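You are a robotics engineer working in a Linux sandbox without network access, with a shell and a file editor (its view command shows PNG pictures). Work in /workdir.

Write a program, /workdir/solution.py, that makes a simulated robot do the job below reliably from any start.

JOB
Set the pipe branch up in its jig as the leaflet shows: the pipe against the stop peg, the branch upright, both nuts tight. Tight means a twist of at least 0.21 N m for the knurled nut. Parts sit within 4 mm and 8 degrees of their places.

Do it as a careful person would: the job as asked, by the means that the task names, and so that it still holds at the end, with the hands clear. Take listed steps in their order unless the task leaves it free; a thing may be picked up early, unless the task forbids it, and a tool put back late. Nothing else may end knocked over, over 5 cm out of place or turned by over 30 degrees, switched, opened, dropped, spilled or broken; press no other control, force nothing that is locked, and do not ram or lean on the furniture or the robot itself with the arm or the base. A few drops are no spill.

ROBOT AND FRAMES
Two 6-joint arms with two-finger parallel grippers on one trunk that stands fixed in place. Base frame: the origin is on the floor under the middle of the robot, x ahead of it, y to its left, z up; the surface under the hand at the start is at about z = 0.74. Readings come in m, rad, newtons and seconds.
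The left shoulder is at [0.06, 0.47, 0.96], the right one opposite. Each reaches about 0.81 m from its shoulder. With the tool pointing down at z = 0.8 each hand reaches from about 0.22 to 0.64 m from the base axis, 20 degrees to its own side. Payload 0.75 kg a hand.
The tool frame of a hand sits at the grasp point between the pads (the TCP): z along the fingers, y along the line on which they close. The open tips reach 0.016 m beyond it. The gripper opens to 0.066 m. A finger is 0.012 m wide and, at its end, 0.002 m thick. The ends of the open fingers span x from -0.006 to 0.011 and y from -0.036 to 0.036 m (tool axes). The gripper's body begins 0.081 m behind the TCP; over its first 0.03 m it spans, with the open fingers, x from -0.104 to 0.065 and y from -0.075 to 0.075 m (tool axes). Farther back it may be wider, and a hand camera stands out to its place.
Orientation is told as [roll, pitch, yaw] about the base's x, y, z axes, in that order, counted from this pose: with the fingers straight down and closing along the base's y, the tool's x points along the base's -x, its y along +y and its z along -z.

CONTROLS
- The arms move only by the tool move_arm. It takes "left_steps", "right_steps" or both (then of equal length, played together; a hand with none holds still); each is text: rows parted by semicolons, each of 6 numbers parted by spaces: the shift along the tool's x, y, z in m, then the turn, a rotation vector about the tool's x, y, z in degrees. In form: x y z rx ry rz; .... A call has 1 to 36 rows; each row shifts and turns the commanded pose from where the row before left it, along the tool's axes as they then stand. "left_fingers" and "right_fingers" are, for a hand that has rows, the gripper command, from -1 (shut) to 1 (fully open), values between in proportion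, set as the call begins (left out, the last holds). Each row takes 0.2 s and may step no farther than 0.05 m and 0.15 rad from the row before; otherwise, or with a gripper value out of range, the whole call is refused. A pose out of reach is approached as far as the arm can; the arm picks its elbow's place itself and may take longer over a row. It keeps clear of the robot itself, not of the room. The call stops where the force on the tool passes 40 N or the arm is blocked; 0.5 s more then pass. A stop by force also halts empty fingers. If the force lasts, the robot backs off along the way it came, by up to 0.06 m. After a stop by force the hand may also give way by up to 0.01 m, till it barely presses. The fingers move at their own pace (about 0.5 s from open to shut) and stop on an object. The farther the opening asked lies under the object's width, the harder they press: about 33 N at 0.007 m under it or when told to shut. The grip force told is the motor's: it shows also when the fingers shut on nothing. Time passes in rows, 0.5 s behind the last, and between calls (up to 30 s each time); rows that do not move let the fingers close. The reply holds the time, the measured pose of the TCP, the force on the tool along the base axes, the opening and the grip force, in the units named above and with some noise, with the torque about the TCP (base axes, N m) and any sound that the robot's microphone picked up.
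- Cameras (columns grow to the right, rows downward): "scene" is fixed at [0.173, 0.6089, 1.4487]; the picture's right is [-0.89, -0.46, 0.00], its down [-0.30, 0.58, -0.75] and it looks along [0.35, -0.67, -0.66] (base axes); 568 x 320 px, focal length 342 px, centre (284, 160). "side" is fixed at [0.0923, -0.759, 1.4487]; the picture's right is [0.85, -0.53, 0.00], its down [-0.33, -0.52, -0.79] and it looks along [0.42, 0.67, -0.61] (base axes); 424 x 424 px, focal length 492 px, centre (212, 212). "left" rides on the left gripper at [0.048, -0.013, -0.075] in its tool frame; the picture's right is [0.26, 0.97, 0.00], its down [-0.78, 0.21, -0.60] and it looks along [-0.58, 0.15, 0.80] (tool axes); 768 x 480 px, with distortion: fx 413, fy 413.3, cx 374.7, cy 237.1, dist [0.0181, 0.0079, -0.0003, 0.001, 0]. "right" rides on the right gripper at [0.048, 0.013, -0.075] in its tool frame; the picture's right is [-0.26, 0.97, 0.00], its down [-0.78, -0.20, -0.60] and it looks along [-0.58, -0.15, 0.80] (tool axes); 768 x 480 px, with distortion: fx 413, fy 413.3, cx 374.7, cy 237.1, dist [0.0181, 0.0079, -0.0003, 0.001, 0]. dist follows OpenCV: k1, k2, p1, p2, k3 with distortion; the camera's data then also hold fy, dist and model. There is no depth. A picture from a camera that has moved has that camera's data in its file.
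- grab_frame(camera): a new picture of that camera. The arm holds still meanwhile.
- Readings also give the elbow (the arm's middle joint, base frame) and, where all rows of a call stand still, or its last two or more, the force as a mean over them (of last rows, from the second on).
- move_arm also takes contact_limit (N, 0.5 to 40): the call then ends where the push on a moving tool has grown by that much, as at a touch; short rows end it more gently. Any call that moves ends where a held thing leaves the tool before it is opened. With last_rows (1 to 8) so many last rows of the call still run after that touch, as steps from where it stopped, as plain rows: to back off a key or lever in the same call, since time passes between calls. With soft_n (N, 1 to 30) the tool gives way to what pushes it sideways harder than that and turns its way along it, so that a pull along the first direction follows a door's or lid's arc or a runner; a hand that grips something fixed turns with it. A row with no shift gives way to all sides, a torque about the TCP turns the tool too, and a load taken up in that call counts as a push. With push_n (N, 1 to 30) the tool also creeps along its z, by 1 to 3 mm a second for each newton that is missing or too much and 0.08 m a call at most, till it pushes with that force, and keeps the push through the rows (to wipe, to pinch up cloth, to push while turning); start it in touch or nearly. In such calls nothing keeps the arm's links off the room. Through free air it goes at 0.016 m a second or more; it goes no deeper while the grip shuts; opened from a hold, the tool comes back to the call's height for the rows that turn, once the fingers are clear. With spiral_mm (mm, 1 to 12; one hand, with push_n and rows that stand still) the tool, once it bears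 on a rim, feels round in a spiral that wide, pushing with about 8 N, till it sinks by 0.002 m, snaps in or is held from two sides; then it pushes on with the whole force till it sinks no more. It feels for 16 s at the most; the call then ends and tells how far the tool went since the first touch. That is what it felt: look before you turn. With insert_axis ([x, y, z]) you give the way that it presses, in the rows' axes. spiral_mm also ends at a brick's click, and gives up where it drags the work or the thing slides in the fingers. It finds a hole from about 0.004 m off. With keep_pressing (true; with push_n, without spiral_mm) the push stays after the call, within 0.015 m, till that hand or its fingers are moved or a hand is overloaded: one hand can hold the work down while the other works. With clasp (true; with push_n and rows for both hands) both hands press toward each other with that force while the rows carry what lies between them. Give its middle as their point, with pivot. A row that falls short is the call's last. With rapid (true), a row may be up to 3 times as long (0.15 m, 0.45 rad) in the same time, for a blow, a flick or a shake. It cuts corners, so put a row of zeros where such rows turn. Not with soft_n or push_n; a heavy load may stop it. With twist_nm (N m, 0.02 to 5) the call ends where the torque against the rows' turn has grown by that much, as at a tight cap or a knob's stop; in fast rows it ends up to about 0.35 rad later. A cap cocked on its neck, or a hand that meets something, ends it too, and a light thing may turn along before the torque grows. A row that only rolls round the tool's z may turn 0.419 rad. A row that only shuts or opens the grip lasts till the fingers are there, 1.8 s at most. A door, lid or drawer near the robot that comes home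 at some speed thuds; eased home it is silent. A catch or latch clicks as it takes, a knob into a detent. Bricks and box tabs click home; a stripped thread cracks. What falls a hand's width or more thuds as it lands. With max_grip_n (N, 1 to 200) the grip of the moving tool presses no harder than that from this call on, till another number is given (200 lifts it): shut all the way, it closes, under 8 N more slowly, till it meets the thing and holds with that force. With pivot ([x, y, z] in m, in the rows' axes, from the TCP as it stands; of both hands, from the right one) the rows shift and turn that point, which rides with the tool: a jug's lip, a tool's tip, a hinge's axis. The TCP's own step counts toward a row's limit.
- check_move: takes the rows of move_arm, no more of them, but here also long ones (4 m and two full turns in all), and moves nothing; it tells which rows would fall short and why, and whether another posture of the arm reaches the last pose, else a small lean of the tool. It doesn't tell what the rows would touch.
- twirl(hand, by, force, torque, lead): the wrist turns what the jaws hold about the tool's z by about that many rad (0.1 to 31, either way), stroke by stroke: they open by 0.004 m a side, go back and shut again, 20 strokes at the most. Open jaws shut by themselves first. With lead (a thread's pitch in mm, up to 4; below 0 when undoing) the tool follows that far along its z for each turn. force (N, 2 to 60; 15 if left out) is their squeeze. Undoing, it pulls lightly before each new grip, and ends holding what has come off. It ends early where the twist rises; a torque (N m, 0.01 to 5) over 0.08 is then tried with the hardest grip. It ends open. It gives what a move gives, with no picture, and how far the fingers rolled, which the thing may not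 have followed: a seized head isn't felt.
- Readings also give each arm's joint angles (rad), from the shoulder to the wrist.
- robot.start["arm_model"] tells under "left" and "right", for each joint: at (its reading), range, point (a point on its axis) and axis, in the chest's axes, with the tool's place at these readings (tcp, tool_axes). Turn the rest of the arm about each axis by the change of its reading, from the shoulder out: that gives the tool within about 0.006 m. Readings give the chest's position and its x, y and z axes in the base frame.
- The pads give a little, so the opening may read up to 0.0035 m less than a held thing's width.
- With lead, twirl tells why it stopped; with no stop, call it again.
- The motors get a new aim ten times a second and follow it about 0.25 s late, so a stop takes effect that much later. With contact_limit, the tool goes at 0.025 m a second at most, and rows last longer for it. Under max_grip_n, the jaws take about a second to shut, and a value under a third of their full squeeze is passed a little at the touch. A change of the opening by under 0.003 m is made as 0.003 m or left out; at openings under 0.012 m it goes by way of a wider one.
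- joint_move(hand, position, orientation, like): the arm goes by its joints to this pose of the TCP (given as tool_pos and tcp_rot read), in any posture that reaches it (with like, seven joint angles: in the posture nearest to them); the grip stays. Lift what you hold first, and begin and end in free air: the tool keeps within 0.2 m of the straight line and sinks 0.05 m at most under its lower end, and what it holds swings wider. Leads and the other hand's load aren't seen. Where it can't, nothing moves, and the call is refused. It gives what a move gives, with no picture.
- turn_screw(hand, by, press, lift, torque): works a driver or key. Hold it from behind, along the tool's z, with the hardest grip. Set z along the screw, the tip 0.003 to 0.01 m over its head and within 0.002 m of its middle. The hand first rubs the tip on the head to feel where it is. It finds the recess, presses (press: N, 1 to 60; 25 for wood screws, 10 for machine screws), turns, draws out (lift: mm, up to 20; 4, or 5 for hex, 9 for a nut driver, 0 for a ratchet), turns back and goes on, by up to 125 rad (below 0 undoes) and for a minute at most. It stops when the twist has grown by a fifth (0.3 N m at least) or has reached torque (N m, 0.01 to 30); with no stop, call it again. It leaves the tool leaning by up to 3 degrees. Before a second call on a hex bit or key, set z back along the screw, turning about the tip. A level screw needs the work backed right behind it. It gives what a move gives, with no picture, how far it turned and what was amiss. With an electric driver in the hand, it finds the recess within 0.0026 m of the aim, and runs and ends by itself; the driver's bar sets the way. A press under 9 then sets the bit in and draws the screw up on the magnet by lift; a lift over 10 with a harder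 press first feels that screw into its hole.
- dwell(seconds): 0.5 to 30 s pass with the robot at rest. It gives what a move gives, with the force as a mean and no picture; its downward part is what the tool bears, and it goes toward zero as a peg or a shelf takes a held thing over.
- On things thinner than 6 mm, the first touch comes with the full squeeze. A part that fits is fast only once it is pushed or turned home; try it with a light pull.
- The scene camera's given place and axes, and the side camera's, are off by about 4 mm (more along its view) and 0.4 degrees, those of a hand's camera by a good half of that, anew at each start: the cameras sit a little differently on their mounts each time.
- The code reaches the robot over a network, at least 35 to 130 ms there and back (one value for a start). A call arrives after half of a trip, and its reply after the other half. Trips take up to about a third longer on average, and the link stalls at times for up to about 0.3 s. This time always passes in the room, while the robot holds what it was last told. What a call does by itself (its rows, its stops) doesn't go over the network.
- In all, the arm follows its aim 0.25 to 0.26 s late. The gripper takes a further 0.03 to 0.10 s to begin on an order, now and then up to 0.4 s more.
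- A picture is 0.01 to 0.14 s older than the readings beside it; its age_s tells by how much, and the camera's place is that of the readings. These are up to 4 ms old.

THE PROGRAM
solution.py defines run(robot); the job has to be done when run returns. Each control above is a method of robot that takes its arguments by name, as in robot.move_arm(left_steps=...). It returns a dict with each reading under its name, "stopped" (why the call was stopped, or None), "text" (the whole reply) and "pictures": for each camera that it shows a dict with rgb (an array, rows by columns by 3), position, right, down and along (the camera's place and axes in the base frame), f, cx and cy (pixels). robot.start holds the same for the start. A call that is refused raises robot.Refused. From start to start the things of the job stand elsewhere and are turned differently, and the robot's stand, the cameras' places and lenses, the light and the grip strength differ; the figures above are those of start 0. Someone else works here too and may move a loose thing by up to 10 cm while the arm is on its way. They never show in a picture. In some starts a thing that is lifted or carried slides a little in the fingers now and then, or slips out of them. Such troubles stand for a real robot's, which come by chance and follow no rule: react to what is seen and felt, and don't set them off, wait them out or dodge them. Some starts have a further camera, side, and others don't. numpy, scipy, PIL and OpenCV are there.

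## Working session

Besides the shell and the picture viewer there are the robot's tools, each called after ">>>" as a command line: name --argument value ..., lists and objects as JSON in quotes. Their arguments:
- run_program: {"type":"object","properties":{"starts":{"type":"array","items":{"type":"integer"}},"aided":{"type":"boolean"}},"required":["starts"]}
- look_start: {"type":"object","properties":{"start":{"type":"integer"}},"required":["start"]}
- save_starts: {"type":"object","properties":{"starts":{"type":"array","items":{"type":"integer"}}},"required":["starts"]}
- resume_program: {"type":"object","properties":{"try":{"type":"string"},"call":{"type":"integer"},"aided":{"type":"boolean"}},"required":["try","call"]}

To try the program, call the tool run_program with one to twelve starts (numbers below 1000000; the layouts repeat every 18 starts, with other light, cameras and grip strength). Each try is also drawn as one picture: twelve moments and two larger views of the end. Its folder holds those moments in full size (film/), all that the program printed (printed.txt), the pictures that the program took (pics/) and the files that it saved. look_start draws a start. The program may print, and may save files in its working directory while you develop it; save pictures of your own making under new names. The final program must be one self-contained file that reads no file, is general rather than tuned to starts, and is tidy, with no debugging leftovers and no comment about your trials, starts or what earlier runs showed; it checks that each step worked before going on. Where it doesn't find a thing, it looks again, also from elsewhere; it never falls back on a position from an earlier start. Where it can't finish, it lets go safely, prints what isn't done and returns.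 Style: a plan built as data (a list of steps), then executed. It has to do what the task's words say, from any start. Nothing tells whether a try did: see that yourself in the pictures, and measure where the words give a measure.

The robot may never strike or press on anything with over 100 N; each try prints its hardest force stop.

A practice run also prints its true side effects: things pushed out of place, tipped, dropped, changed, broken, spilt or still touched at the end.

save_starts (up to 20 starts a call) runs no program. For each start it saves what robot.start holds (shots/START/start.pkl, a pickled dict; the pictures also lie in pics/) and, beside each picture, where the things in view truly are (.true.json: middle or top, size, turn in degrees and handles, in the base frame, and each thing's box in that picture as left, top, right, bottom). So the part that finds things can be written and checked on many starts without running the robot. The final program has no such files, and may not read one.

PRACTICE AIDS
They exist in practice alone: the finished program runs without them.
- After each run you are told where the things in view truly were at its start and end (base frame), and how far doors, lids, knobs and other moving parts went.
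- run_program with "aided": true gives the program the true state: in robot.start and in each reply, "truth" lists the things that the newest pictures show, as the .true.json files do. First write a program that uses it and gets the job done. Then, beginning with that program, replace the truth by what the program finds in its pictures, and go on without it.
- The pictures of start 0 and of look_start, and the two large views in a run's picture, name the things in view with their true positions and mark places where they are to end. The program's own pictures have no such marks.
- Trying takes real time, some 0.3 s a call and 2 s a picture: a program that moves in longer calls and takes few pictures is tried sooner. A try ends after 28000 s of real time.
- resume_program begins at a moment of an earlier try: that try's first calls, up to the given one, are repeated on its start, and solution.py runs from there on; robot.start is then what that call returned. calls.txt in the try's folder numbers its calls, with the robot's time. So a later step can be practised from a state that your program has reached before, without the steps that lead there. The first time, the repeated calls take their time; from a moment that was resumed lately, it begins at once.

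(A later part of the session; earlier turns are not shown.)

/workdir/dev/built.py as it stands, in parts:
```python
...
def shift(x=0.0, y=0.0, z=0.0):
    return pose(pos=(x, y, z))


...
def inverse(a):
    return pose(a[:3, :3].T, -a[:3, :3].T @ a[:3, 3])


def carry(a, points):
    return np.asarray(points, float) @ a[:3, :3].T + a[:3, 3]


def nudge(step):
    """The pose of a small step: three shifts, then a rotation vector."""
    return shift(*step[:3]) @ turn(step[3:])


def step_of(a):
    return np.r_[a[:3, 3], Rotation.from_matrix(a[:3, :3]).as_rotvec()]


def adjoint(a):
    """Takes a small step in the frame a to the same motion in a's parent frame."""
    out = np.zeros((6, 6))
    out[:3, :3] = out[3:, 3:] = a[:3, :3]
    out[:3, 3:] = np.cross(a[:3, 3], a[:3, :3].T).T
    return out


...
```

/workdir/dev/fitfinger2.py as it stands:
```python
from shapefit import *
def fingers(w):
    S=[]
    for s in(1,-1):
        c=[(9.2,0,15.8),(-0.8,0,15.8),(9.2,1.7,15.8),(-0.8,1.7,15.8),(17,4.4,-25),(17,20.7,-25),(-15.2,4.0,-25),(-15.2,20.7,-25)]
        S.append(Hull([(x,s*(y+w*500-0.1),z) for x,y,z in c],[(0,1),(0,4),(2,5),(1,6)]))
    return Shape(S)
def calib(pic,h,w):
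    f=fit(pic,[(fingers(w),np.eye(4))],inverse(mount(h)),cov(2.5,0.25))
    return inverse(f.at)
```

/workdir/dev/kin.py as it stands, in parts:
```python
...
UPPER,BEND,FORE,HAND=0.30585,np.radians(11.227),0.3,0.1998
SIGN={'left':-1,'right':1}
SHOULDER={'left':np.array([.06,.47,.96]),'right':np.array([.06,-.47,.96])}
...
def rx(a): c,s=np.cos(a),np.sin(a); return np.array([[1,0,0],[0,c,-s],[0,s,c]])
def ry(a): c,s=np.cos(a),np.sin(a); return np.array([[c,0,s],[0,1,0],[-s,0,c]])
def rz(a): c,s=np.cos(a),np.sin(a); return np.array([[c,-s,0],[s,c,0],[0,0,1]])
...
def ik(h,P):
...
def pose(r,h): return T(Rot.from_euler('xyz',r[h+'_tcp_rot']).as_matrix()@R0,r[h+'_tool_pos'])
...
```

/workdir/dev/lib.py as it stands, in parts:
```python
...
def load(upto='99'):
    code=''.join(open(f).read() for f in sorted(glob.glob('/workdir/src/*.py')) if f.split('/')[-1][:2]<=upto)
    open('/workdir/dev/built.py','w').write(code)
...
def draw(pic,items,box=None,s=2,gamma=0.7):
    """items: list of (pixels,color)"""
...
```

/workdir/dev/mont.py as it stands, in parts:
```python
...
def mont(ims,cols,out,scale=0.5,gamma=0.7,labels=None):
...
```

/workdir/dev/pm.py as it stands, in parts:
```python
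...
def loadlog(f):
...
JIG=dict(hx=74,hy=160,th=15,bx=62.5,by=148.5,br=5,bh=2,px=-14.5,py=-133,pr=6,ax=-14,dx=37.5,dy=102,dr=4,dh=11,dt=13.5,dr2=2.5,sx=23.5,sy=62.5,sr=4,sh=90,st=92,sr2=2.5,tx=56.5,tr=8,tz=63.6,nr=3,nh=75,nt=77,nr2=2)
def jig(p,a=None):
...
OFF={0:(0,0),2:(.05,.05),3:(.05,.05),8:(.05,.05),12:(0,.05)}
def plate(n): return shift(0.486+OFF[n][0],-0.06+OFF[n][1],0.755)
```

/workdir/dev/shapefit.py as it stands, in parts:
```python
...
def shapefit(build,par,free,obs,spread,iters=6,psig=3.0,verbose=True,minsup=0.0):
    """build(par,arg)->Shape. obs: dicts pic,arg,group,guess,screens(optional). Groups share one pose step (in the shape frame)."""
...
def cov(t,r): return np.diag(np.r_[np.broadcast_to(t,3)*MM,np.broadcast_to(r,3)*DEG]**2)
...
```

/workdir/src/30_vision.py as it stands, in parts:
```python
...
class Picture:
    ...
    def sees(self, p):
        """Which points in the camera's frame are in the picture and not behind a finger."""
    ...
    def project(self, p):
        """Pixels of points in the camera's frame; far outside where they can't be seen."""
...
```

View /workdir/v/a.png

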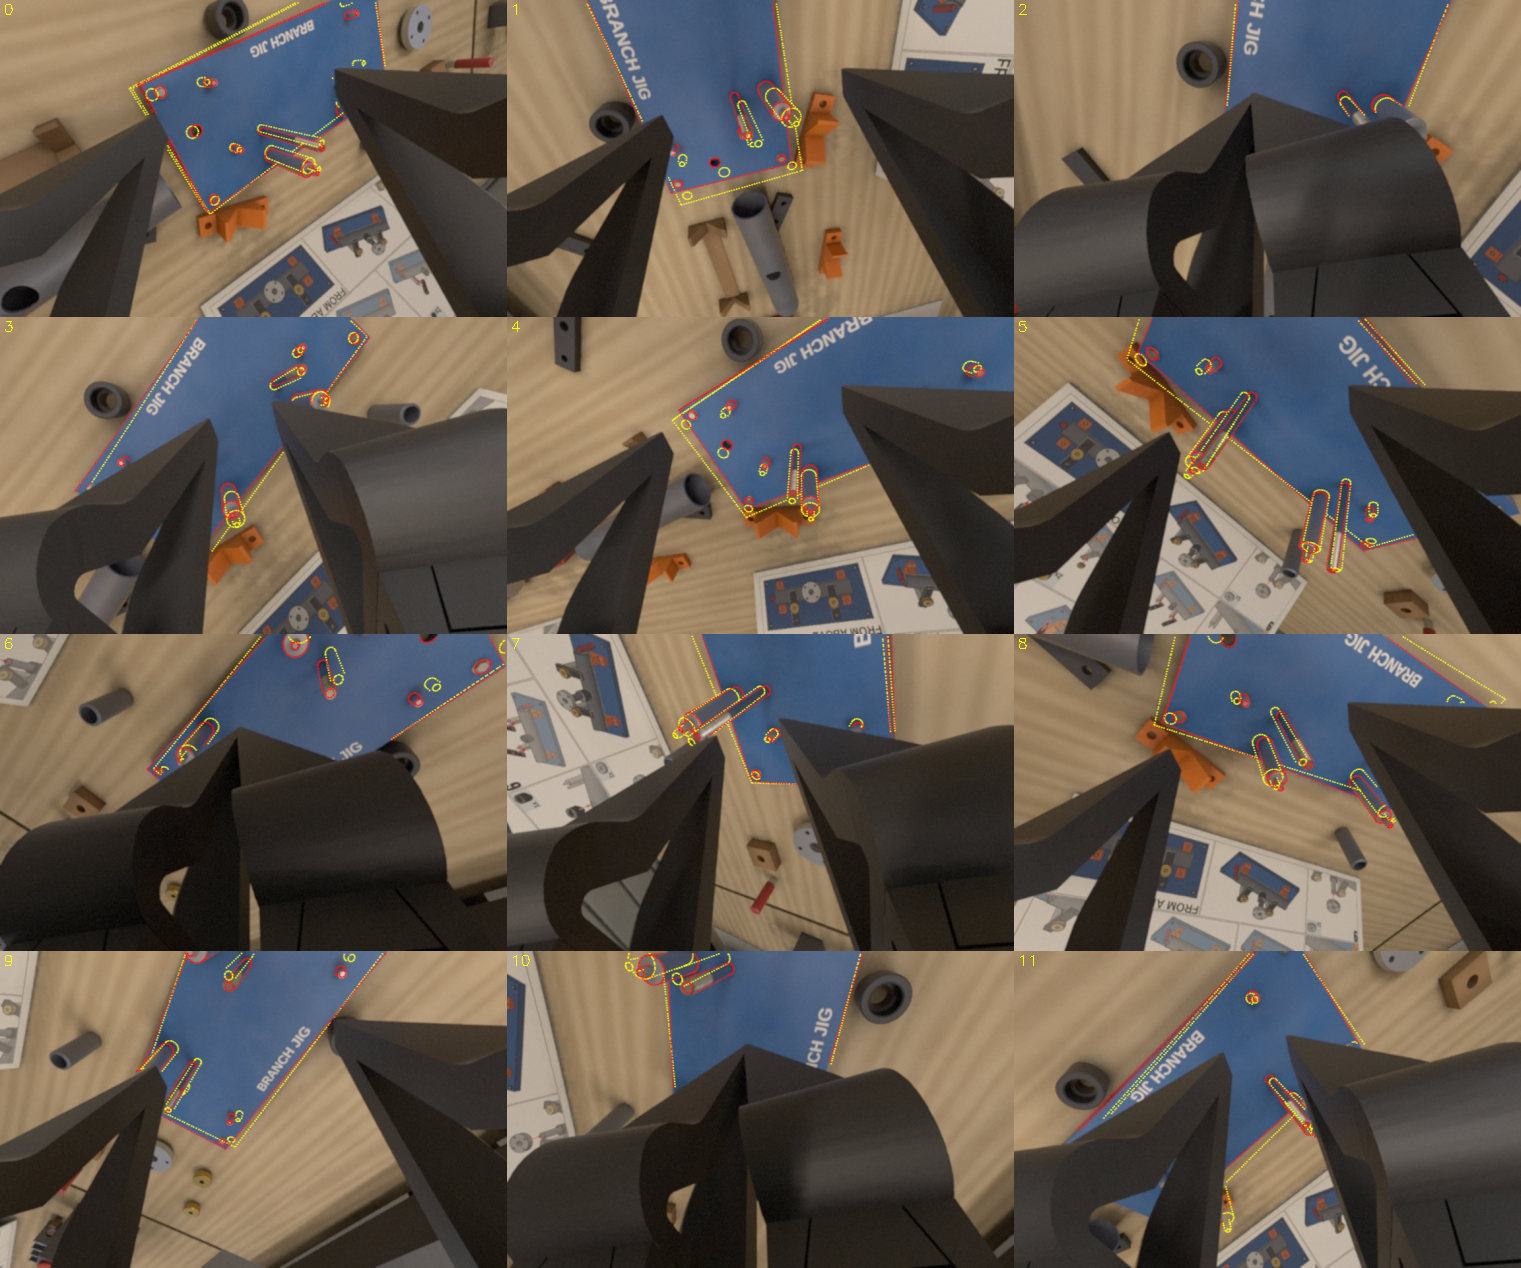

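```bash
cd /workdir && cat > /tmp/a.py <<'E'
import sys; sys.path.insert(0,'/workdir/dev')
from pm import *
J=jig(JIG);obs=[]
for n in(0,2,3):
    for k,o in enumerate(loadlog(f'006_start{n}')):
        cam=o['tool']@o['M'];g=inverse(cam)@plate(n)
        A=adjoint(inverse(plate(n))@o['tool']@shift(z=-0.08))
        f=fit(o['pic'],[(J,np.eye(4))],g,A@cov(5,2.5)@A.T)
        if f.score>100 and f.support>0.33: o.update(guess=f.at,group=f'{n}_{k}');obs.append(o)
        else: print('skip',n,k,f.score,f.support)
par,steps=shapefit(jig,JIG,[k for k in JIG if k!='hy'],obs,cov(3,1),iters=12)
print({k:round(float(v),2) for k,v in par.items()})
big=sorted(obs,key=lambda o:np.linalg.norm(carry(o['at'],[0.03,-0.06,0.05])))[:2]+sorted(obs,key=lambda o:np.linalg.norm(carry(o['at'],[0.03,0.06,0.05]))+1*(not o['pic'].sees(carry(o['at'],[[0.023,0.0625,0.09],[0.056,0.0625,0.07]])).all()))[:4]
ims=[]
for i,o in enumerate(big):
    c=o['pic'].project(carry(o['at'],[0.03,-0.06 if i<2 else 0.07,0.04]));c=np.clip(c,[120,100],[648,380])
    ims.append(draw(o['pic'],[(o['trace'].pixels,(255,0,0))],(c[0]-120,c[1]-100,c[0]+120,c[1]+100),2))
mont(ims,3,'/workdir/v/a.png',1,1)
E
time python /tmp/a.py
```

```text
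skip 0 2 77.48126662438413 0.6528608718591269
skip 0 16 92.88145906451201 0.6575507708292525
skip 0 22 98.59595622627587 0.5658757373994362
skip 0 30 57.77500351331182 0.5956397403939854
skip 0 31 193.78320931766714 0.304559759198637
skip 2 12 97.89105681789363 0.33993978602753727
skip 3 2 80.68955104177078 0.3294246309670063
skip 3 4 61.720767591649214 0.34142307689090917
skip 3 9 88.39850144738836 0.3055482705894526
skip 3 10 76.35851613969704 0.23975526895742508
hx=74.20(0.02) th=16.02(0.08) bx=61.85(0.03) by=147.65(0.03) br=5.45(0.02) bh=1.14(0.05) px=-14.32(0.04) py=-132.78(0.04) pr=5.94(0.03) ax=-14.36(0.02) dx=37.09(0.02) dy=101.24(0.02) dr=3.98(0.01) dh=12.68(0.16) dt=15.61(0.05) dr2=2.69(0.01) sx=23.03(0.03) sy=61.98(0.02) sr=3.98(0.01) sh=91.52(0.25) st=94.10(0.05) sr2=3.12(0.02) tx=55.99(0.03) tr=8.11(0.01) tz=64.22(0.05) nr=3.10(0.02) nh=76.09(0.13) nt=78.41(0.06) nr2=1.55(0.03)
support [0.5  0.59 0.61 0.57 0.52 0.64 0.55 0.6  0.58 0.55 0.62 0.58 0.55 0.64 0.58 0.67 0.65 0.55 0.79 0.71 0.77 0.7  0.66 0.59 0.63 0.55 0.62 0.62 0.55 0.6  0.53 0.63 0.58 0.54 0.57 0.52 0.52 0.52 0.59
 0.59 0.66 0.55 0.64 0.68 0.76 0.65 0.76 0.63 0.75 0.54 0.64 0.62 0.71 0.72 0.62 0.63 0.64 0.61 0.75 0.63 0.65 0.65 0.63 0.64 0.6  0.69 0.61 0.67 0.78 0.63 0.58 0.63 0.72 0.64 0.77 0.65 0.68 0.58
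 0.6  0.58 0.65 0.66 0.62 0.62 0.57 0.56]
{'hx': 74.2, 'hy': 160.0, 'th': 16.02, 'bx': 61.85, 'by': 147.65, 'br': 5.45, 'bh': 1.14, 'px': -14.32, 'py': -132.78, 'pr': 5.94, 'ax': -14.36, 'dx': 37.09, 'dy': 101.24, 'dr': 3.98, 'dh': 12.68, 'dt': 15.61, 'dr2': 2.69, 'sx': 23.03, 'sy': 61.98, 'sr': 3.98, 'sh': 91.52, 'st': 94.1, 'sr2': 3.12, 'tx': 55.99, 'tr': 8.11, 'tz': 64.22, 'nr': 3.1, 'nh': 76.09, 'nt': 78.41, 'nr2': 1.55}
real	2m8.280s
user	2m46.955s
sys	0m1.534s
```

View /workdir/v/a.png

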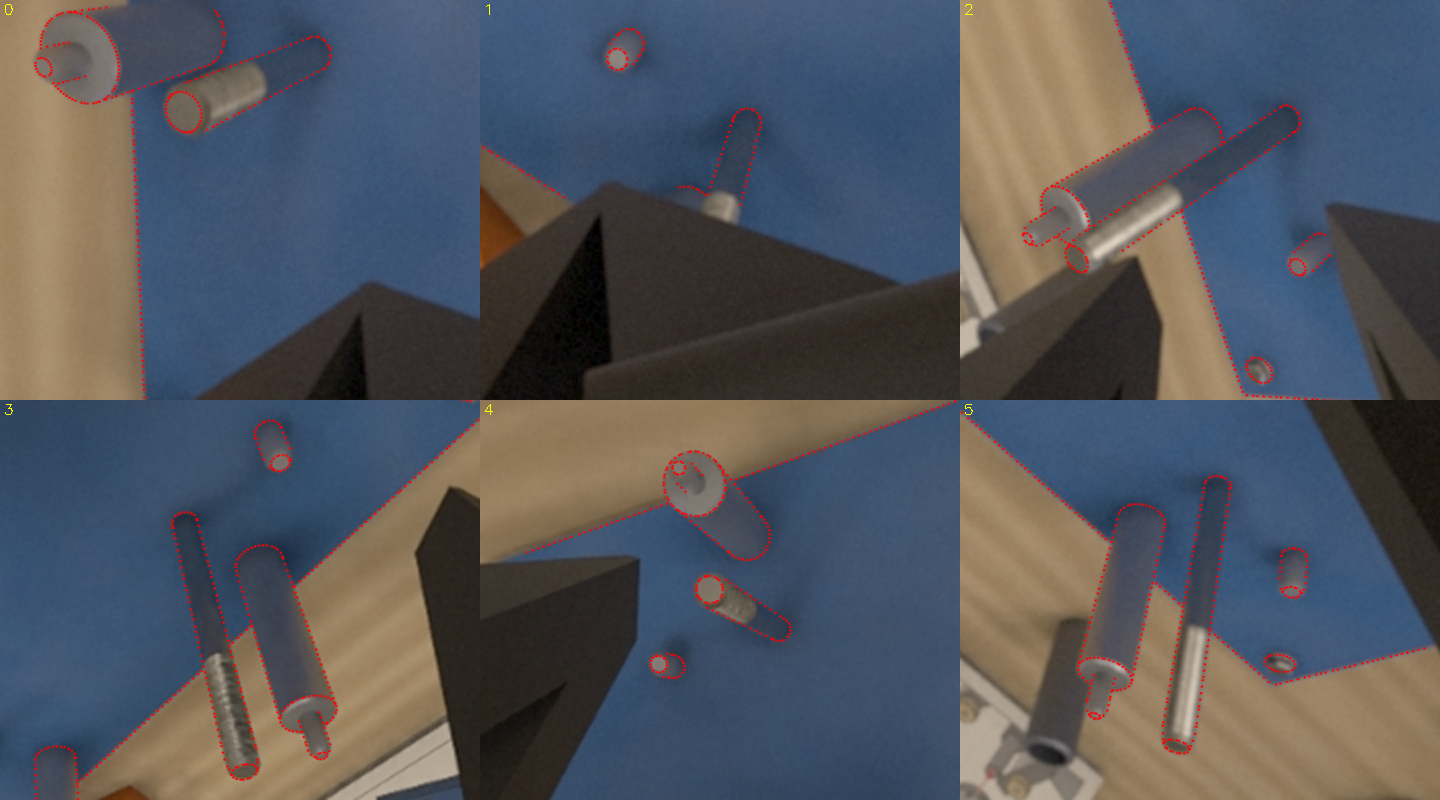

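```bash
cd /workdir && cat >> dev/pm.py <<'E'
JIG=dict(hx=74.2,hy=160.1,th=16,bx=61.9,by=147.8,br=5.45,bh=1.1,px=-14.3,py=-132.9,pr=6,ax=-14.3,dx=37.1,dy=101.3,dr=4,dh=12.7,dt=15.7,dr2=2.7,sx=23.0,sy=62.0,sr=4,sh=92,st=94.1,sr2=3.1,tx=56,tr=8.1,tz=64.2,nr=3.1,nh=75.5,nt=78.4,nr2=1.55)
def plate(n): return shift(0.486+OFF[n][0],-0.06+OFF[n][1],0.756)
E
cat > /tmp/a.py <<'E'
import sys; sys.path.insert(0,'/workdir/dev')
from pm import *
import kin
J=jig(JIG);D=[]
for n in(0,2,3):
    for k,o in enumerate(loadlog(f'006_start{n}')):
        cam=o['tool']@o['M'];g=inverse(cam)@plate(n)
        A=adjoint(inverse(plate(n))@o['tool']@shift(z=-0.08));S=A@cov(5,2.5)@A.T
        rng=np.random.default_rng(1)
        fs=[fit(o['pic'],[(J,np.eye(4))],g@nudge(rng.multivariate_normal(np.zeros(6),S)*(i>0)),S) for i in range(5)]
        f=max(fs,key=lambda f:f.score);f=fit(o['pic'],[(J,np.eye(4))],f.at,S*0.1)
        T=plate(n)@inverse(f.at)@inverse(o['M'])
        qt=kin.ik(o['h'],T);qc=kin.ik(o['h'],o['cmd'])
        print(n,o['h'][0],k,f.count,round(f.support,2),'q',o['q'],'dq',(qt-o['q'])*57.3 if qt is not None else None)
        D.append(dict(n=n,h=o['h'],q=o['q'],qc=qc,M=o['M'],tool=o['tool'],at=f.at,info=f.info,sup=f.support,count=f.count,r=o['r']))
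pickle.dump(D,open('/workdir/dev/jigfits.pkl','wb'))
E
export OMP_NUM_THREADS=1; time python /tmp/a.py
```

```text
0 r 0 619 0.5 q [0.32 0.3  1.75 0.73 1.12 0.07] dq [-0.48 -0.43 -1.07 -1.74  2.87 -1.74]
0 r 1 371 0.59 q [ 0.75  0.76  0.82 -0.05  1.34  2.27] dq [ 0.17  1.89 -5.09 -1.05  4.39 -2.57]
0 r 2 139 0.64 q [0.66 0.66 1.13 0.24 1.33 1.78] dq [ 0.01  0.73 -2.71 -1.08  3.37 -1.99]
0 r 3 390 0.61 q [0.61 0.88 0.58 0.44 1.57 1.3 ] dq [-0.01  3.56 -8.57 -0.79  5.83 -0.56]
0 r 4 483 0.57 q [0.77 0.86 0.61 0.1  1.85 1.1 ] dq [ 0.08  2.46 -6.54 -0.89  5.3  -2.16]
0 r 5 623 0.52 q [ 0.89  0.57  1.36 -0.35  1.15  0.1 ] dq [ 0.19 -0.58 -0.34 -0.97  1.71 -2.77]
0 r 6 383 0.64 q [ 0.69  0.84  0.68 -0.02  1.43 -1.87] dq [-0.27  1.91 -5.29 -0.7   4.39 -3.03]
0 r 7 348 0.55 q [ 1.07  0.79  0.97 -0.53  1.24 -0.26] dq [ 0.39 -0.2  -1.07 -0.8   1.75 -2.71]
0 r 8 461 0.6 q [ 0.54  0.59  1.18  0.17  1.36 -0.18] dq [-0.3  -0.06 -1.43 -0.95  2.58 -2.68]
0 r 9 404 0.58 q [ 0.7   0.59  1.06 -0.03  1.35 -1.62] dq [-0.39  0.41 -2.35 -0.73  2.95 -3.13]
0 r 10 258 0.55 q [ 0.79  0.65  1.11 -0.15  1.29 -1.08] dq [ 0.08 -0.32 -0.9  -1.07  1.93 -2.77]
0 r 11 405 0.62 q [0.88 0.67 1.04 0.16 1.12 1.3 ] dq [ 0.5   0.76 -3.   -1.23  3.45 -1.71]
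0 r 12 386 0.58 q [0.53 0.38 1.58 0.46 1.03 1.66] dq [-0.19 -0.31 -1.03 -1.32  2.52 -2.21]
0 r 13 632 0.55 q [0.78 0.65 0.93 0.21 1.5  0.28] dq [ 0.19  0.55 -2.96 -0.99  3.52 -1.96]
0 r 14 189 0.63 q [ 0.74  0.76  0.93 -0.18  1.51  0.03] dq [-0.06  0.23 -2.04 -0.99  2.73 -2.89]
0 r 15 294 0.57 q [0.38 0.51 1.33 0.53 1.19 2.  ] dq [-0.26  0.45 -2.39 -1.53  3.13 -1.58]
0 l 16 201 0.73 q [0.46 0.6  1.13 0.48 1.25 1.51] dq [ 0.46  1.15 -3.52 -4.04  4.32  1.57]
0 l 17 372 0.67 q [0.73 0.62 1.04 0.11 1.33 0.5 ] dq [ 0.57  0.5  -2.3  -3.55  3.62  0.39]
0 l 18 413 0.66 q [ 1.14  0.83  0.82 -0.52  1.35 -2.24] dq [ 0.63  1.29 -3.99 -2.86  4.04 -1.18]
0 l 19 438 0.55 q [0.64 0.5  1.29 0.32 1.19 0.74] dq [ 0.52  0.34 -2.22 -3.81  3.82  1.14]
0 l 20 281 0.79 q [ 0.73  0.27  1.69 -0.06  0.72 -2.84] dq [ 0.08 -0.12 -1.35 -2.61  3.37 -0.9 ]
0 l 21 631 0.7 q [ 0.98  0.8   0.77 -0.28  1.14 -2.67] dq [ 0.71  2.02 -5.26 -3.01  4.84 -0.66]
0 l 22 229 0.73 q [ 0.71  0.9   0.54  0.    1.69 -0.49] dq [ 0.38  3.37 -7.86 -3.58  6.38  0.14]
0 l 23 239 0.77 q [ 0.32  0.81  0.96  0.58  1.49 -0.7 ] dq [ 0.19  1.28 -3.38 -3.78  4.01  1.5 ]
0 l 24 553 0.71 q [0.73 0.49 1.32 0.03 1.25 0.13] dq [ 0.45  0.27 -1.77 -3.63  3.58  0.25]
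0 l 25 621 0.66 q [ 0.77  0.78  0.72 -0.04  1.46 -2.08] dq [ 0.32  2.12 -5.46 -3.32  5.1  -0.16]
0 l 26 374 0.59 q [0.7  0.75 0.95 0.09 1.32 0.31] dq [ 0.63  0.75 -2.5  -3.69  3.65  0.59]
0 l 27 376 0.63 q [ 1.05  0.52  1.38 -0.39  1.04  0.68] dq [ 0.8  -0.33 -0.72 -3.08  2.63 -0.1 ]
0 l 28 629 0.54 q [ 1.04  0.9   0.61 -0.57  1.76 -0.85] dq [ 0.64  0.73 -2.81 -3.71  3.22 -0.83]
0 l 29 758 0.62 q [ 0.88  0.63  1.23 -0.1   1.12 -0.22] dq [ 0.48 -0.06 -0.95 -3.19  2.82  0.07]
0 l 30 134 0.77 q [0.74 0.76 0.71 0.04 1.56 2.2 ] dq [ 0.23  1.37 -4.03 -3.14  4.15  0.33]
0 l 31 711 0.57 q [ 0.61  0.77  1.03  0.48  0.98 -2.46] dq [ 0.35  1.27 -3.25 -3.83  3.92  1.26]
2 r 0 577 0.63 q [0.32 0.3  1.74 0.73 1.13 0.08] dq [-2.08 -0.86 -0.39  1.79  2.65 -1.08]
2 r 1 405 0.56 q [ 0.75  0.76  0.82 -0.06  1.34  2.28] dq [-1.03  0.66 -2.77  1.98  3.23 -1.35]
2 r 2 290 0.6 q [0.66 0.66 1.13 0.24 1.33 1.78] dq [-1.23 -0.45 -0.51  2.17  2.21 -1.39]
2 r 3 425 0.53 q [0.61 0.87 0.61 0.44 1.55 1.29] dq [-1.31  1.56 -4.85  2.42  4.23 -0.21]
2 r 4 496 0.63 q [0.77 0.84 0.63 0.09 1.84 1.1 ] dq [-0.99  0.45 -2.44  1.95  3.39 -1.08]
2 r 5 721 0.58 q [ 0.89  0.57  1.36 -0.36  1.15  0.1 ] dq [-1.05 -1.39  1.15  2.04  0.82 -1.43]
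2 r 6 465 0.54 q [ 0.69  0.84  0.67 -0.02  1.44 -1.87] dq [-1.58  0.22 -1.91  2.59  2.57 -1.98]
2 r 7 343 0.57 q [ 1.07  0.8   0.96 -0.54  1.25 -0.26] dq [-0.75 -0.95  0.47  1.94  1.22 -0.9 ]
2 r 8 658 0.52 q [ 0.54  0.58  1.18  0.17  1.36 -0.19] dq [-1.71 -0.67 -0.26  2.31  2.07 -1.88]
2 r 9 435 0.51 q [ 0.7   0.6   1.06 -0.03  1.35 -1.62] dq [-1.6  -0.7  -0.47  2.29  1.98 -1.99]
2 r 10 387 0.53 q [ 0.79  0.65  1.11 -0.15  1.29 -1.08] dq [-1.35 -1.1   0.48  2.28  1.36 -1.69]
2 r 11 433 0.59 q [0.88 0.67 1.04 0.16 1.12 1.3 ] dq [-0.82 -0.25 -1.1   2.03  2.35 -0.69]
2 r 12 237 0.45 q [0.53 0.36 1.6  0.46 1.03 1.67] dq [-2.   -0.79 -0.27  2.37  2.44 -1.75]
2 r 13 652 0.6 q [0.78 0.65 0.94 0.2  1.5  0.28] dq [-1.04 -0.65 -0.74  2.05  2.27 -1.02]
2 r 14 390 0.66 q [ 0.75  0.75  0.93 -0.18  1.51  0.04] dq [-1.34 -0.92  0.3   2.19  1.4  -1.86]
2 r 15 277 0.55 q [0.38 0.51 1.33 0.53 1.19 2.  ] dq [-0.17  2.33 -7.26 -1.36  6.4   3.7 ]
2 l 16 322 0.63 q [0.46 0.61 1.13 0.48 1.26 1.51] dq [-0.36 -0.03 -1.67 -0.71  2.09 -0.07]
2 l 17 580 0.69 q [0.73 0.62 1.03 0.11 1.33 0.5 ] dq [ 0.01 -0.84 -0.16 -0.46  1.19 -0.78]
2 l 18 417 0.76 q [ 1.14  0.83  0.81 -0.52  1.35 -2.23] dq [ 0.31  0.24 -2.28  0.03  1.97 -1.77]
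2 l 19 496 0.66 q [0.64 0.5  1.29 0.32 1.19 0.74] dq [-0.21 -1.13  0.23 -0.49  0.93 -0.56]
2 l 20 384 0.77 q [ 0.72  0.26  1.69 -0.06  0.73 -2.84] dq [-0.53 -1.21 -0.07  0.57  1.47 -2.12]
2 l 21 456 0.64 q [ 0.98  0.8   0.76 -0.28  1.15 -2.67] dq [ 0.28  0.7  -3.19 -0.13  2.46 -1.33]
2 l 22 212 0.75 q [ 0.71  0.9   0.55 -0.    1.68 -0.5 ] dq [-0.09  0.05 -1.76 -0.51  1.81 -0.84]
2 l 23 387 0.54 q [ 0.32  0.81  0.97  0.58  1.49 -0.7 ] dq [-0.66 -0.5  -0.27 -0.57  1.11 -0.68]
2 l 24 659 0.64 q [0.74 0.48 1.32 0.02 1.25 0.14] dq [-0.05 -1.36  0.68 -0.52  0.7  -0.77]
2 l 25 462 0.62 q [ 0.77  0.78  0.71 -0.04  1.46 -2.08] dq [-0.26 -0.44 -0.83 -0.2   1.23 -1.23]
2 l 26 306 0.71 q [0.7  0.74 0.95 0.09 1.32 0.31] dq [-0.02 -0.84  0.08 -0.47  0.82 -0.72]
2 l 27 483 0.72 q [ 1.05  0.51  1.38 -0.39  1.05  0.68] dq [ 0.73 -1.18  0.42 -0.48  0.97 -0.56]
2 l 28 812 0.62 q [ 1.04  0.91  0.6  -0.57  1.76 -0.86] dq [ 0.23 -1.28  0.7  -0.45  0.38 -1.09]
2 l 29 706 0.64 q [ 0.88  0.63  1.22 -0.11  1.13 -0.21] dq [ 0.25 -1.43  1.28 -0.46  0.   -0.54]
2 l 30 208 0.63 q [0.74 0.76 0.71 0.04 1.55 2.2 ] dq [ 0.22  0.25 -2.29 -0.75  2.12 -0.33]
2 l 31 366 0.61 q [ 0.61  0.76  1.04  0.47  0.98 -2.46] dq [-0.35 -0.52 -0.19 -0.25  0.87 -1.04]
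3 r 0 523 0.75 q [0.33 0.3  1.75 0.73 1.13 0.08] dq [-0.6  -0.41 -0.79 -1.74  2.65  7.7 ]
3 r 1 372 0.63 q [ 0.75  0.76  0.82 -0.05  1.35  2.27] dq [ 0.08  1.82 -4.58 -1.55  4.32  6.75]
3 r 2 285 0.73 q [0.65 0.66 1.12 0.25 1.34 1.78] dq [-0.1   0.51 -1.97 -1.34  3.18  7.09]
3 r 3 379 0.66 q [0.61 0.87 0.59 0.44 1.56 1.29] dq [-0.03  2.99 -7.42 -1.21  5.36  8.63]
3 r 4 318 0.78 q [0.77 0.84 0.63 0.1  1.84 1.1 ] dq [ 0.11  2.09 -5.32 -1.4   4.93  7.22]
3 r 5 717 0.65 q [ 0.89  0.56  1.36 -0.35  1.15  0.09] dq [ 0.16 -0.54  0.1  -1.45  1.75  6.62]
3 r 6 429 0.63 q [ 0.69  0.84  0.66 -0.02  1.44 -1.88] dq [-0.33  1.87 -4.76 -1.18  4.25  6.32]
3 r 7 376 0.65 q [ 1.07  0.79  0.97 -0.53  1.24 -0.26] dq [ 0.28  0.21 -1.09 -1.26  2.14  6.45]
3 r 8 621 0.61 q [ 0.54  0.57  1.19  0.17  1.36 -0.19] dq [-0.37  0.17 -1.63 -1.24  2.92  6.77]
3 r 9 395 0.67 q [ 0.7   0.59  1.06 -0.03  1.35 -1.62] dq [-0.29  0.09 -1.56 -1.2   2.66  6.31]
3 r 10 390 0.61 q [ 0.79  0.65  1.11 -0.14  1.29 -1.09] dq [-0.04 -0.02 -1.06 -1.32  2.36  6.6 ]
3 r 11 475 0.69 q [0.88 0.67 1.04 0.16 1.12 1.31] dq [ 0.34  0.73 -2.46 -1.6   3.23  7.68]
3 r 12 236 0.62 q [0.53 0.36 1.59 0.47 1.03 1.65] dq [-0.32 -0.11 -1.31 -1.87  3.04  7.86]
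3 r 13 649 0.67 q [0.78 0.65 0.92 0.21 1.51 0.28] dq [ 0.21  0.77 -2.86 -1.54  3.6   7.48]
3 r 14 270 0.79 q [ 0.74  0.75  0.92 -0.18  1.51  0.03] dq [-0.24 -0.11 -0.73 -1.29  1.96  6.3 ]
3 r 15 264 0.62 q [0.38 0.5  1.33 0.53 1.19 2.  ] dq [ 1.08  2.29 -6.53 -4.56  5.93 11.49]
3 l 16 341 0.58 q [0.46 0.62 1.1  0.47 1.27 1.52] dq [-0.1  -0.21 -1.38 -0.85  1.72 -3.93]
3 l 17 674 0.63 q [0.73 0.62 1.03 0.11 1.33 0.5 ] dq [ 0.07 -0.85 -0.12 -0.46  1.14 -4.75]
3 l 18 405 0.72 q [ 1.14  0.84  0.8  -0.53  1.36 -2.23] dq [ 0.59 -0.12 -1.44 -0.22  1.62 -5.32]
3 l 19 417 0.65 q [0.64 0.51 1.28 0.32 1.19 0.74] dq [-0.09 -1.1   0.19 -0.46  1.05 -4.62]
3 l 20 327 0.76 q [ 0.73  0.26  1.69 -0.07  0.73 -2.84] dq [-0.2   0.04 -2.13  0.05  3.27 -5.6 ]
3 l 21 519 0.65 q [ 0.98  0.79  0.79 -0.29  1.13 -2.66] dq [ 0.41  0.32 -2.34 -0.14  2.18 -5.01]
3 l 22 196 0.68 q [ 0.71  0.92  0.52 -0.01  1.7  -0.49] dq [ 0.11 -0.02 -1.55 -0.58  1.83 -4.87]
3 l 23 404 0.58 q [ 0.32  0.82  0.94  0.57  1.51 -0.7 ] dq [-0.62 -0.57 -0.36 -0.64  1.22 -4.65]
3 l 24 677 0.61 q [0.74 0.5  1.31 0.02 1.25 0.13] dq [ 0.02 -1.51  0.78 -0.54  0.63 -4.72]
3 l 25 418 0.58 q [ 0.77  0.78  0.72 -0.04  1.46 -2.09] dq [-0.12 -0.66 -0.37 -0.23  0.98 -5.07]
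3 l 26 366 0.65 q [0.7  0.75 0.94 0.09 1.32 0.31] dq [ 0.02 -0.96  0.33 -0.33  0.73 -4.59]
3 l 27 428 0.67 q [ 1.04  0.51  1.4  -0.4   1.03  0.68] dq [ 0.95 -1.19  0.78 -0.79  0.64 -4.11]
3 l 28 742 0.62 q [ 1.04  0.92  0.59 -0.58  1.77 -0.85] dq [ 0.34 -1.27  0.82 -0.35  0.45 -4.76]
3 l 29 691 0.62 q [ 0.88  0.63  1.22 -0.12  1.13 -0.21] dq [ 0.29 -1.38  1.04 -0.32  0.2  -4.49]
3 l 30 229 0.58 q [0.74 0.76 0.7  0.04 1.55 2.2 ] dq [ 0.17  0.02 -1.91 -0.5   1.94 -4.39]
3 l 31 268 0.58 q [ 0.61  0.77  1.03  0.47  0.97 -2.46] dq [-0.27 -0.66 -0.01 -0.23  0.66 -4.88]
real	0m56.573s
user	0m54.777s
sys	0m1.305s
```

```bash
cd /workdir && cat > dev/kfit.py <<'E'
from pm import *
import kin
from kin import rx,ry,rz,SIGN,SHOULDER,UPPER,BEND,FORE,HAND
from scipy.optimize import least_squares
D=[d for i,d in enumerate(pickle.load(open('/workdir/dev/jigfits.pkl','rb'))) if not(d['n'] in(2,3) and i%32==15)]
def chain(h,q,dl=(0,0,0)):
    s=SIGN[h];A=rz(s*q[0]);F=A@ry(q[1]+q[2]-np.pi/2)
    E=SHOULDER[h]+(UPPER+dl[0])*(A@ry(q[1]+BEND)[:,2]);W=E+(FORE+dl[1])*F[:,0]
    R=F@rx(s*q[3])@ry(q[4])@rx(s*q[5])@kin.M
    ax=[s*UP,A[:,1],A[:,1],s*F[:,0],(F@rx(s*q[3]))[:,1],s*R[:,2]];pt=[SHOULDER[h],SHOULDER[h],E,W,W,W]
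    return pose(R,W+(HAND+dl[2])*R[:,2]),ax,pt,E,W
def torque(h,q):
    T,ax,pt,E,W=chain(h,q)
    ms=[(0.8,(SHOULDER[h]+3*E)/4,1),(0.75,(E+W)/2,2),(0.9,carry(T,[-0.01,0,-0.115]),5)]
    return np.array([sum(np.cross(c-pt[j],[0,0,-9.81*m])@ax[j] for m,c,last in ms if j<=last) for j in range(6)])
for d in D:
    d['tau']=torque(d['h'],d['q']);d['e']=d['qc']-d['q']
    v,V=np.linalg.eigh(d['info']);d['root']=(V*np.sqrt(np.maximum(v,0))).T
keys=sorted({(d['n'],d['h']) for d in D})
def run(spec,show=True):
    # spec: name->(size,sigma,scope)
    idx={};x0=0;sig=[]
    for k,(n,s,sc) in spec.items():
        for key in(keys if sc=='arm' else (0,2,3) if sc=='start' else [None]):
            idx[k,key]=slice(x0,x0+n);x0+=n;sig+=list(np.broadcast_to(s,n))
    sig=np.array(sig)
    def get(x,k,d,n):
        if k not in spec: return np.zeros(n)
        sc=spec[k][2];return x[idx[k,(d['n'],d['h']) if sc=='arm' else d['n'] if sc=='start' else None]]
    def err(x,d):
        q=d['q']+get(x,'off',d,6)+(get(x,'sag',d,6)+get(x,'sag2',d,6))*d['tau']+get(x,'lash',d,6)*np.tanh(d['tau']/0.05)+get(x,'fr',d,6)*d['e']+get(x,'gain',d,6)*(d['q']-[.7,.6,1,0,1.3,0])+get(x,'s1',d,6)*np.sin(d['q'])+get(x,'c1',d,6)*np.cos(d['q'])
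        T=nudge(get(x,'base',d,6))@chain(d['h'],q,get(x,'len',d,3)+get(x,'len2',d,3))[0]@nudge(get(x,'mnt',d,6)+get(x,'mnt0',d,6))
        P=plate(d['n'])@nudge(get(x,'plate',d,6)+get(x,'plate2',d,6))
        return inverse(d['at'])@inverse(T@d['M'])@P,T,P
    def res(z):
        x=z*sig;return np.concatenate([d['root']@step_of(err(x,d)[0]) for d in D]+[z])
    r=least_squares(res,np.zeros(x0),loss='soft_l1',f_scale=5,max_nfev=12);x=r.x*sig
    E=np.array([step_of(inverse(err(x,d)[1])@err(x,d)[2]@inverse(d['at'])@inverse(d['M']))*[1e3,1e3,1e3,57.3,57.3,57.3] for d in D])
    print(list(spec),'cost',round(r.cost),'rms',np.sqrt(np.mean(E**2,0)),'med',np.median(abs(E),0))
    if show:
        for (k,key),s in idx.items(): print('  ',k,key,x[s]*(np.r_[[1e3]*3,[57.3]*3] if k in('plate','plate2','mnt','mnt0','base') else 1e3 if k[:3]=='len' else 1 if k=='fr' else 57.3))
    return E
base=dict(off=(6,0.06,'arm'),plate=(6,[.01,.01,.003,1e-5,1e-5,1e-5],'all'))
if __name__=='__main__':
    print(np.array([d['tau'] for d in D[:16]]))
    run(base)
    run({**base,'sag':(6,0.03,'all')})
    run({**base,'sag':(6,0.03,'all'),'mnt':(6,[.001]*3+[.003]*3,'arm')})
E
export OMP_NUM_THREADS=1; cd dev; time python kfit.py
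```

```text
[[ 0.    6.68  3.47 -0.37 -0.03  0.05]
 [ 0.    9.38  3.86  0.11  0.11  0.02]
 [ 0.    8.76  3.66 -0.09 -0.01 -0.  ]
 [ 0.    9.77  3.83 -0.24  0.1   0.02]
 [ 0.    9.51  3.64  0.01 -0.09 -0.01]
 [ 0.    8.35  3.66  0.22  0.11 -0.03]
 [ 0.    9.66  3.87 -0.07  0.12 -0.02]
 [ 0.    9.52  3.88  0.32  0.14 -0.04]
 [ 0.    8.54  3.79 -0.13  0.1   0.01]
 [ 0.    8.64  3.84 -0.07  0.1  -0.01]
 [ 0.    8.85  3.79  0.03  0.1  -0.01]
 [ 0.    9.1   3.96 -0.02  0.24  0.03]
 [ 0.    7.23  3.58 -0.19  0.07  0.01]
 [ 0.    8.94  3.88 -0.13  0.12  0.02]
 [ 0.    9.28  3.78  0.13  0.05 -0.02]
 [ 0.    8.06  3.68 -0.28  0.02 -0.01]]
['off', 'plate'] cost 33614 rms [3.2  3.21 3.09 0.73 0.77 0.55] med [2.1  2.57 2.53 0.59 0.64 0.18]
   off (0, 'left') [ 0.11 -0.53  0.49 -3.53  0.62  0.05]
   off (0, 'right') [-0.01 -0.64  0.25 -1.51  0.49 -2.45]
   off (2, 'left') [-0.04 -0.82  0.68 -0.62 -0.45 -0.84]
   off (2, 'right') [-1.2  -0.75  0.26  1.69  0.93 -1.17]
   off (3, 'left') [ 0.44 -0.6   0.18 -1.37  0.18 -4.04]
   off (3, 'right') [-1.24 -0.65  0.6  -0.46  0.64  4.3 ]
   plate None [ 3.25 -0.98 -0.67 -0.   -0.    0.  ]
['off', 'plate', 'sag'] cost 39998 rms [3.8  3.48 3.35 0.71 0.71 1.28] med [2.16 2.65 2.49 0.59 0.54 0.44]
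   off (0, 'left') [ 0.17 -0.09  0.13 -3.    0.61 -0.27]
   off (0, 'right') [ 0.1  -0.1  -0.29 -1.18  0.46 -1.94]
   off (2, 'left') [ 0.06 -0.16  0.11 -0.59 -0.39 -0.76]
   off (2, 'right') [-0.81 -0.2  -0.02  1.36  0.58 -0.7 ]
   off (3, 'left') [ 0.66 -0.09 -0.12 -1.06 -0.08 -2.68]
   off (3, 'right') [-1.3  -0.13  0.51 -0.43  0.5   2.66]
   plate None [ 0.66 -0.41 -0.26 -0.   -0.    0.  ]
   sag None [ 0.   -0.1   0.24  0.41 -0.08  0.  ]
['off', 'plate', 'sag', 'mnt'] cost 22507 rms [2.16 2.41 2.47 0.69 0.71 0.33] med [1.3  1.9  1.81 0.45 0.57 0.18]
   off (0, 'left') [ 0.53  0.15 -0.18 -3.57  0.93  0.36]
   off (0, 'right') [-0.06 -0.05 -0.31 -1.22  0.75 -2.56]
   off (2, 'left') [-0.03 -0.36  0.46 -0.46 -0.48 -0.92]
   off (2, 'right') [-1.4  -0.29  0.08  2.18  0.91 -1.69]
   off (3, 'left') [ 0.25 -0.23  0.06 -0.75 -0.11 -4.68]
   off (3, 'right') [-0.61 -0.36  0.56 -0.49  0.11  6.69]
   plate None [ 1.42 -1.12 -0.64 -0.   -0.    0.  ]
   sag None [ 0.   -0.08  0.16  0.78 -0.25  0.01]
   mnt (0, 'left') [ 0.15  0.06  0.03 -0.01  0.02 -0.  ]
   mnt (0, 'right') [ 0.1   0.02 -0.01 -0.    0.01 -0.01]
   mnt (2, 'left') [ 0.09 -0.01 -0.04  0.    0.01  0.  ]
   mnt (2, 'right') [ 0.15  0.03  0.   -0.    0.01 -0.  ]
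   mnt (3, 'left') [ 0.06 -0.08 -0.03  0.01  0.    0.01]
   mnt (3, 'right') [ 0.   -0.17 -0.01  0.02  0.    0.02]
real	0m42.493s
user	0m42.365s
sys	0m0.079s
```

```bash
cd /workdir && python - <<'E'
s=open('dev/kfit.py').read()
a=s.index('def run(');b=s.index("base=dict(off")
new='''BLK=dict(q=slice(0,6),len=slice(6,9),mnt=slice(9,15),plate=slice(15,21),base=slice(21,27))
FEAT=dict(off=('q',lambda d:1),sag=('q',lambda d:d['tau']),lash=('q',lambda d:np.tanh(d['tau']/0.05)),fr=('q',lambda d:d['e']),sg=('q',lambda d:np.tanh(d['e']/0.002)),
  gain=('q',lambda d:d['q']-[.7,.6,1,0,1.3,0]),s=('q',lambda d:np.sin(d['q'])),c=('q',lambda d:np.cos(d['q'])),len=('len',lambda d:1),mnt=('mnt',lambda d:1),plate=('plate',lambda d:1),base=('base',lambda d:1))
def model(d,u):
    T=nudge(u[21:27])@chain(d['h'],d['q']+u[:6],u[6:9])[0]@nudge(u[9:15]);P=plate(d['n'])@nudge(u[15:21])
    return step_of(inverse(d['at'])@inverse(T@d['M'])@P),T,P
def run(spec,show=True,D=D):
    idx={};n=0;sig=[]
    for k,(s,sc) in spec.items():
        blk=BLK[FEAT[k.rstrip('0123456789')][0]];m=blk.stop-blk.start
        for key in(keys if sc=='arm' else (0,2,3) if sc=='start' else ('left','right') if sc=='side' else [None]):
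            idx[k,key]=slice(n,n+m);n+=m;sig+=list(np.broadcast_to(s,m))
    sig=np.array(sig)+1e-9;x=np.zeros(n)
    for d in D:
        B=np.zeros((27,n))
        for k,(s,sc) in spec.items():
            b,f=FEAT[k.rstrip('0123456789')];blk=BLK[b]
            B[blk,idx[k,(d['n'],d['h']) if sc=='arm' else d['n'] if sc=='start' else d['h'] if sc=='side' else None]]=np.diag(np.broadcast_to(f(d),blk.stop-blk.start))
        d['B']=B
    for it in range(6):
        H=np.diag(1/sig**2);g=-x/sig**2;chi=[]
        for d in D:
            u=d['B']@x;r=model(d,u)[0]
            if it<3: d['J']=np.array([model(d,u+1e-6*e)[0]-r for e in np.eye(27)]).T/1e-6
            J=d['root']@d['J']@d['B'];r=d['root']@r;w=1/(1+(r@r)/400) if it>1 else 1
            H+=w*J.T@J;g-=w*J.T@r;chi.append(np.sqrt(r@r))
        x+=np.linalg.solve(H,g)
    E=[]
    for d in D:
        r,T,P=model(d,d['B']@x);E.append(step_of(inverse(T)@P@inverse(d['at'])@inverse(d['M']))*[1e3,1e3,1e3,57.3,57.3,57.3]);d['res']=E[-1];d['T']=T
    E=np.array(E)
    print(list(spec),'chi',np.percentile(chi,[50,90]),'rms',np.sqrt(np.mean(E**2,0)),'med',np.median(abs(E),0))
    if show:
        for (k,key),s in idx.items():
            b=FEAT[k.rstrip('0123456789')][0];print('  ',k,key,x[s]*(np.r_[[1e3]*3,[57.3]*3] if b in('plate','mnt','base') else 1e3 if b=='len' else 1 if k=='fr' else 57.3))
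    return E
base=dict(off=(0.06,'arm'),plate=([.01,.01,.003,0,0,0],'all'))
if __name__=='__main__':
    run(base)
    run({**base,'sag':(0.03,'all')})
    run({**base,'sag':(0.03,'all'),'mnt':([.001]*3+[.003]*3,'arm')})
'''
open('dev/kfit.py','w').write(s[:a]+new)
E
export OMP_NUM_THREADS=1; cd dev; time python kfit.py
```

```text
['off', 'plate'] chi [30.17 54.82] rms [2.09 2.16 2.36 0.44 0.51 0.22] med [1.29 1.62 2.15 0.29 0.41 0.14]
   off (0, 'left') [ 0.61  0.2   0.52 -3.62  0.29  0.61]
   off (0, 'right') [-0.13 -0.09  0.59 -1.28  0.09 -2.65]
   off (2, 'left') [-0.01 -0.6   1.6  -0.43 -1.45 -0.92]
   off (2, 'right') [-1.53 -0.46  1.22  2.17 -0.02 -1.76]
   off (3, 'left') [ 0.03 -0.42  1.3  -0.31 -1.2  -4.89]
   off (3, 'right') [-0.37  0.04  0.79 -1.34  0.16  6.5 ]
   plate None [ 1.73 -2.04 -8.61  0.   -0.   -0.  ]
['off', 'plate', 'sag'] chi [26.32 49.84] rms [1.82 1.78 1.79 0.32 0.36 0.2 ] med [1.18 1.26 1.4  0.21 0.24 0.11]
   off (0, 'left') [ 0.5   1.42  2.21 -3.64  0.41  0.59]
   off (0, 'right') [-0.15  1.42  1.81 -1.18  0.32 -2.7 ]
   off (2, 'left') [-0.06  0.67  3.2  -0.51 -1.25 -0.86]
   off (2, 'right') [-1.51  1.14  2.33  2.19  0.27 -1.75]
   off (3, 'left') [-0.03  0.87  2.86 -0.37 -0.95 -4.86]
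   off (3, 'right') [-0.42  1.45  2.16 -1.22  0.3   6.4 ]
   plate None [  2.46  -0.98 -12.84   0.    -0.    -0.  ]
   sag None [ 0.   -0.07 -0.55  0.53  0.14 -6.44]
['off', 'plate', 'sag', 'mnt'] chi [21.12 45.21] rms [1.53 1.77 1.49 0.4  0.39 0.2 ] med [0.89 1.28 0.89 0.25 0.25 0.14]
   off (0, 'left') [ 0.38  2.38  0.6  -3.58  0.66  0.33]
   off (0, 'right') [-0.18  2.04  0.75 -1.24  0.15 -2.68]
   off (2, 'left') [-0.14  2.08  1.27 -0.54 -0.95 -0.89]
   off (2, 'right') [-1.45  1.8   1.15  2.05  0.27 -1.64]
   off (3, 'left') [-0.06  2.64  0.58 -0.44 -0.57 -4.8 ]
   off (3, 'right') [-0.5   1.92  1.2  -1.17  0.13  6.21]
   plate None [  3.99  -0.71 -12.73   0.    -0.    -0.  ]
   sag None [ 0.   -0.12 -0.31  0.02 -0.15 -4.23]
   mnt (0, 'left') [ 1.81  0.86 -1.25  0.05 -0.19 -0.  ]
   mnt (0, 'right') [ 0.77 -0.4  -1.39 -0.09  0.16 -0.01]
   mnt (2, 'left') [ 1.3   0.86 -4.93  0.16 -0.    0.  ]
   mnt (2, 'right') [ 1.72 -0.55 -0.64 -0.07 -0.17 -0.01]
   mnt (3, 'left') [ 1.57  0.81 -6.95  0.13  0.01  0.01]
   mnt (3, 'right') [ 0.59 -0.68 -0.06 -0.05  0.11  0.02]
real	0m8.064s
user	0m7.939s
sys	0m0.088s
```

```bash
cd /workdir/dev && cat > /tmp/a.py <<'E'
import sys; sys.path.insert(0,'/workdir/dev')
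from kfit import *
b={**base,'mnt':([.001]*3+[.003]*3,'arm'),'plate2':([.003,.003,0,0,0,.003],'start')}
run(b,False)
for k,v in dict(sag=(0.03,'all'),sag1=(0.03,'arm'),lash=(0.02,'all'),lash1=(0.02,'arm'),fr=(1,'all'),fr1=(1,'arm'),sg=(0.02,'all'),gain=(0.05,'all'),gain1=(0.05,'arm'),len=(.01,'all'),len1=(.01,'arm'),base=([.01]*3+[.03]*3,'arm'),base1=([.01]*3+[.03]*3,'start'),base2=([.01]*3+[.03]*3,'side')).items():
    run({**b,k:v},False)
E
export OMP_NUM_THREADS=1; time python /tmp/a.py
```

```text
['off', 'plate', 'mnt', 'plate2'] chi [22.18 45.82] rms [1.72 1.77 1.51 0.4  0.46 0.2 ] med [1.11 1.28 1.04 0.26 0.32 0.12]
['off', 'plate', 'mnt', 'plate2', 'sag'] chi [20.43 40.61] rms [1.42 1.72 1.45 0.34 0.37 0.2 ] med [1.03 1.06 0.87 0.19 0.28 0.13]
['off', 'plate', 'mnt', 'plate2', 'sag1'] chi [17.75 40.25] rms [1.46 1.6  1.36 0.29 0.35 0.21] med [0.95 1.19 0.94 0.16 0.24 0.1 ]
['off', 'plate', 'mnt', 'plate2', 'lash'] chi [21.44 46.49] rms [1.7  1.74 1.47 0.35 0.44 0.21] med [1.07 1.22 1.08 0.23 0.32 0.14]
['off', 'plate', 'mnt', 'plate2', 'lash1'] chi [21.19 40.79] rms [1.61 1.74 1.38 0.32 0.42 0.21] med [1.03 1.11 1.1  0.21 0.27 0.14]
['off', 'plate', 'mnt', 'plate2', 'fr'] chi [18.61 41.46] rms [1.66 1.73 1.42 0.4  0.47 0.17] med [1.06 1.1  0.89 0.24 0.33 0.1 ]
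['off', 'plate', 'mnt', 'plate2', 'fr1'] chi [16.87 41.36] rms [1.74 1.71 1.38 0.39 0.49 0.18] med [1.13 1.08 0.85 0.2  0.34 0.11]
['off', 'plate', 'mnt', 'plate2', 'sg'] chi [20.03 46.23] rms [1.69 1.79 1.41 0.39 0.47 0.18] med [1.08 1.14 0.88 0.23 0.32 0.1 ]
['off', 'plate', 'mnt', 'plate2', 'gain'] chi [12.22 20.8 ] rms [1.15 0.82 0.7  0.2  0.29 0.19] med [0.72 0.51 0.41 0.12 0.18 0.15]
['off', 'plate', 'mnt', 'plate2', 'gain1'] chi [10.68 19.25] rms [1.09 0.83 0.69 0.2  0.28 0.21] med [0.65 0.47 0.37 0.15 0.18 0.15]
['off', 'plate', 'mnt', 'plate2', 'len'] chi [18.68 40.97] rms [1.52 1.76 1.06 0.39 0.4  0.18] med [0.96 1.01 0.6  0.24 0.25 0.13]
['off', 'plate', 'mnt', 'plate2', 'len1'] chi [18.7  41.68] rms [1.6  1.87 1.07 0.39 0.43 0.16] med [1.03 0.87 0.61 0.2  0.29 0.11]
['off', 'plate', 'mnt', 'plate2', 'base'] chi [16.   29.66] rms [1.67 2.33 1.34 0.68 0.49 0.21] med [1.11 1.03 0.88 0.27 0.32 0.13]
['off', 'plate', 'mnt', 'plate2', 'base1'] chi [21.18 43.82] rms [1.59 1.76 1.41 0.37 0.36 0.23] med [0.99 1.24 0.99 0.28 0.25 0.13]
['off', 'plate', 'mnt', 'plate2', 'base2'] chi [16.99 28.87] rms [1.67 2.27 1.35 0.67 0.5  0.2 ] med [1.14 1.07 0.87 0.25 0.3  0.14]
real	0m40.787s
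user	0m40.678s
sys	0m0.060s
```

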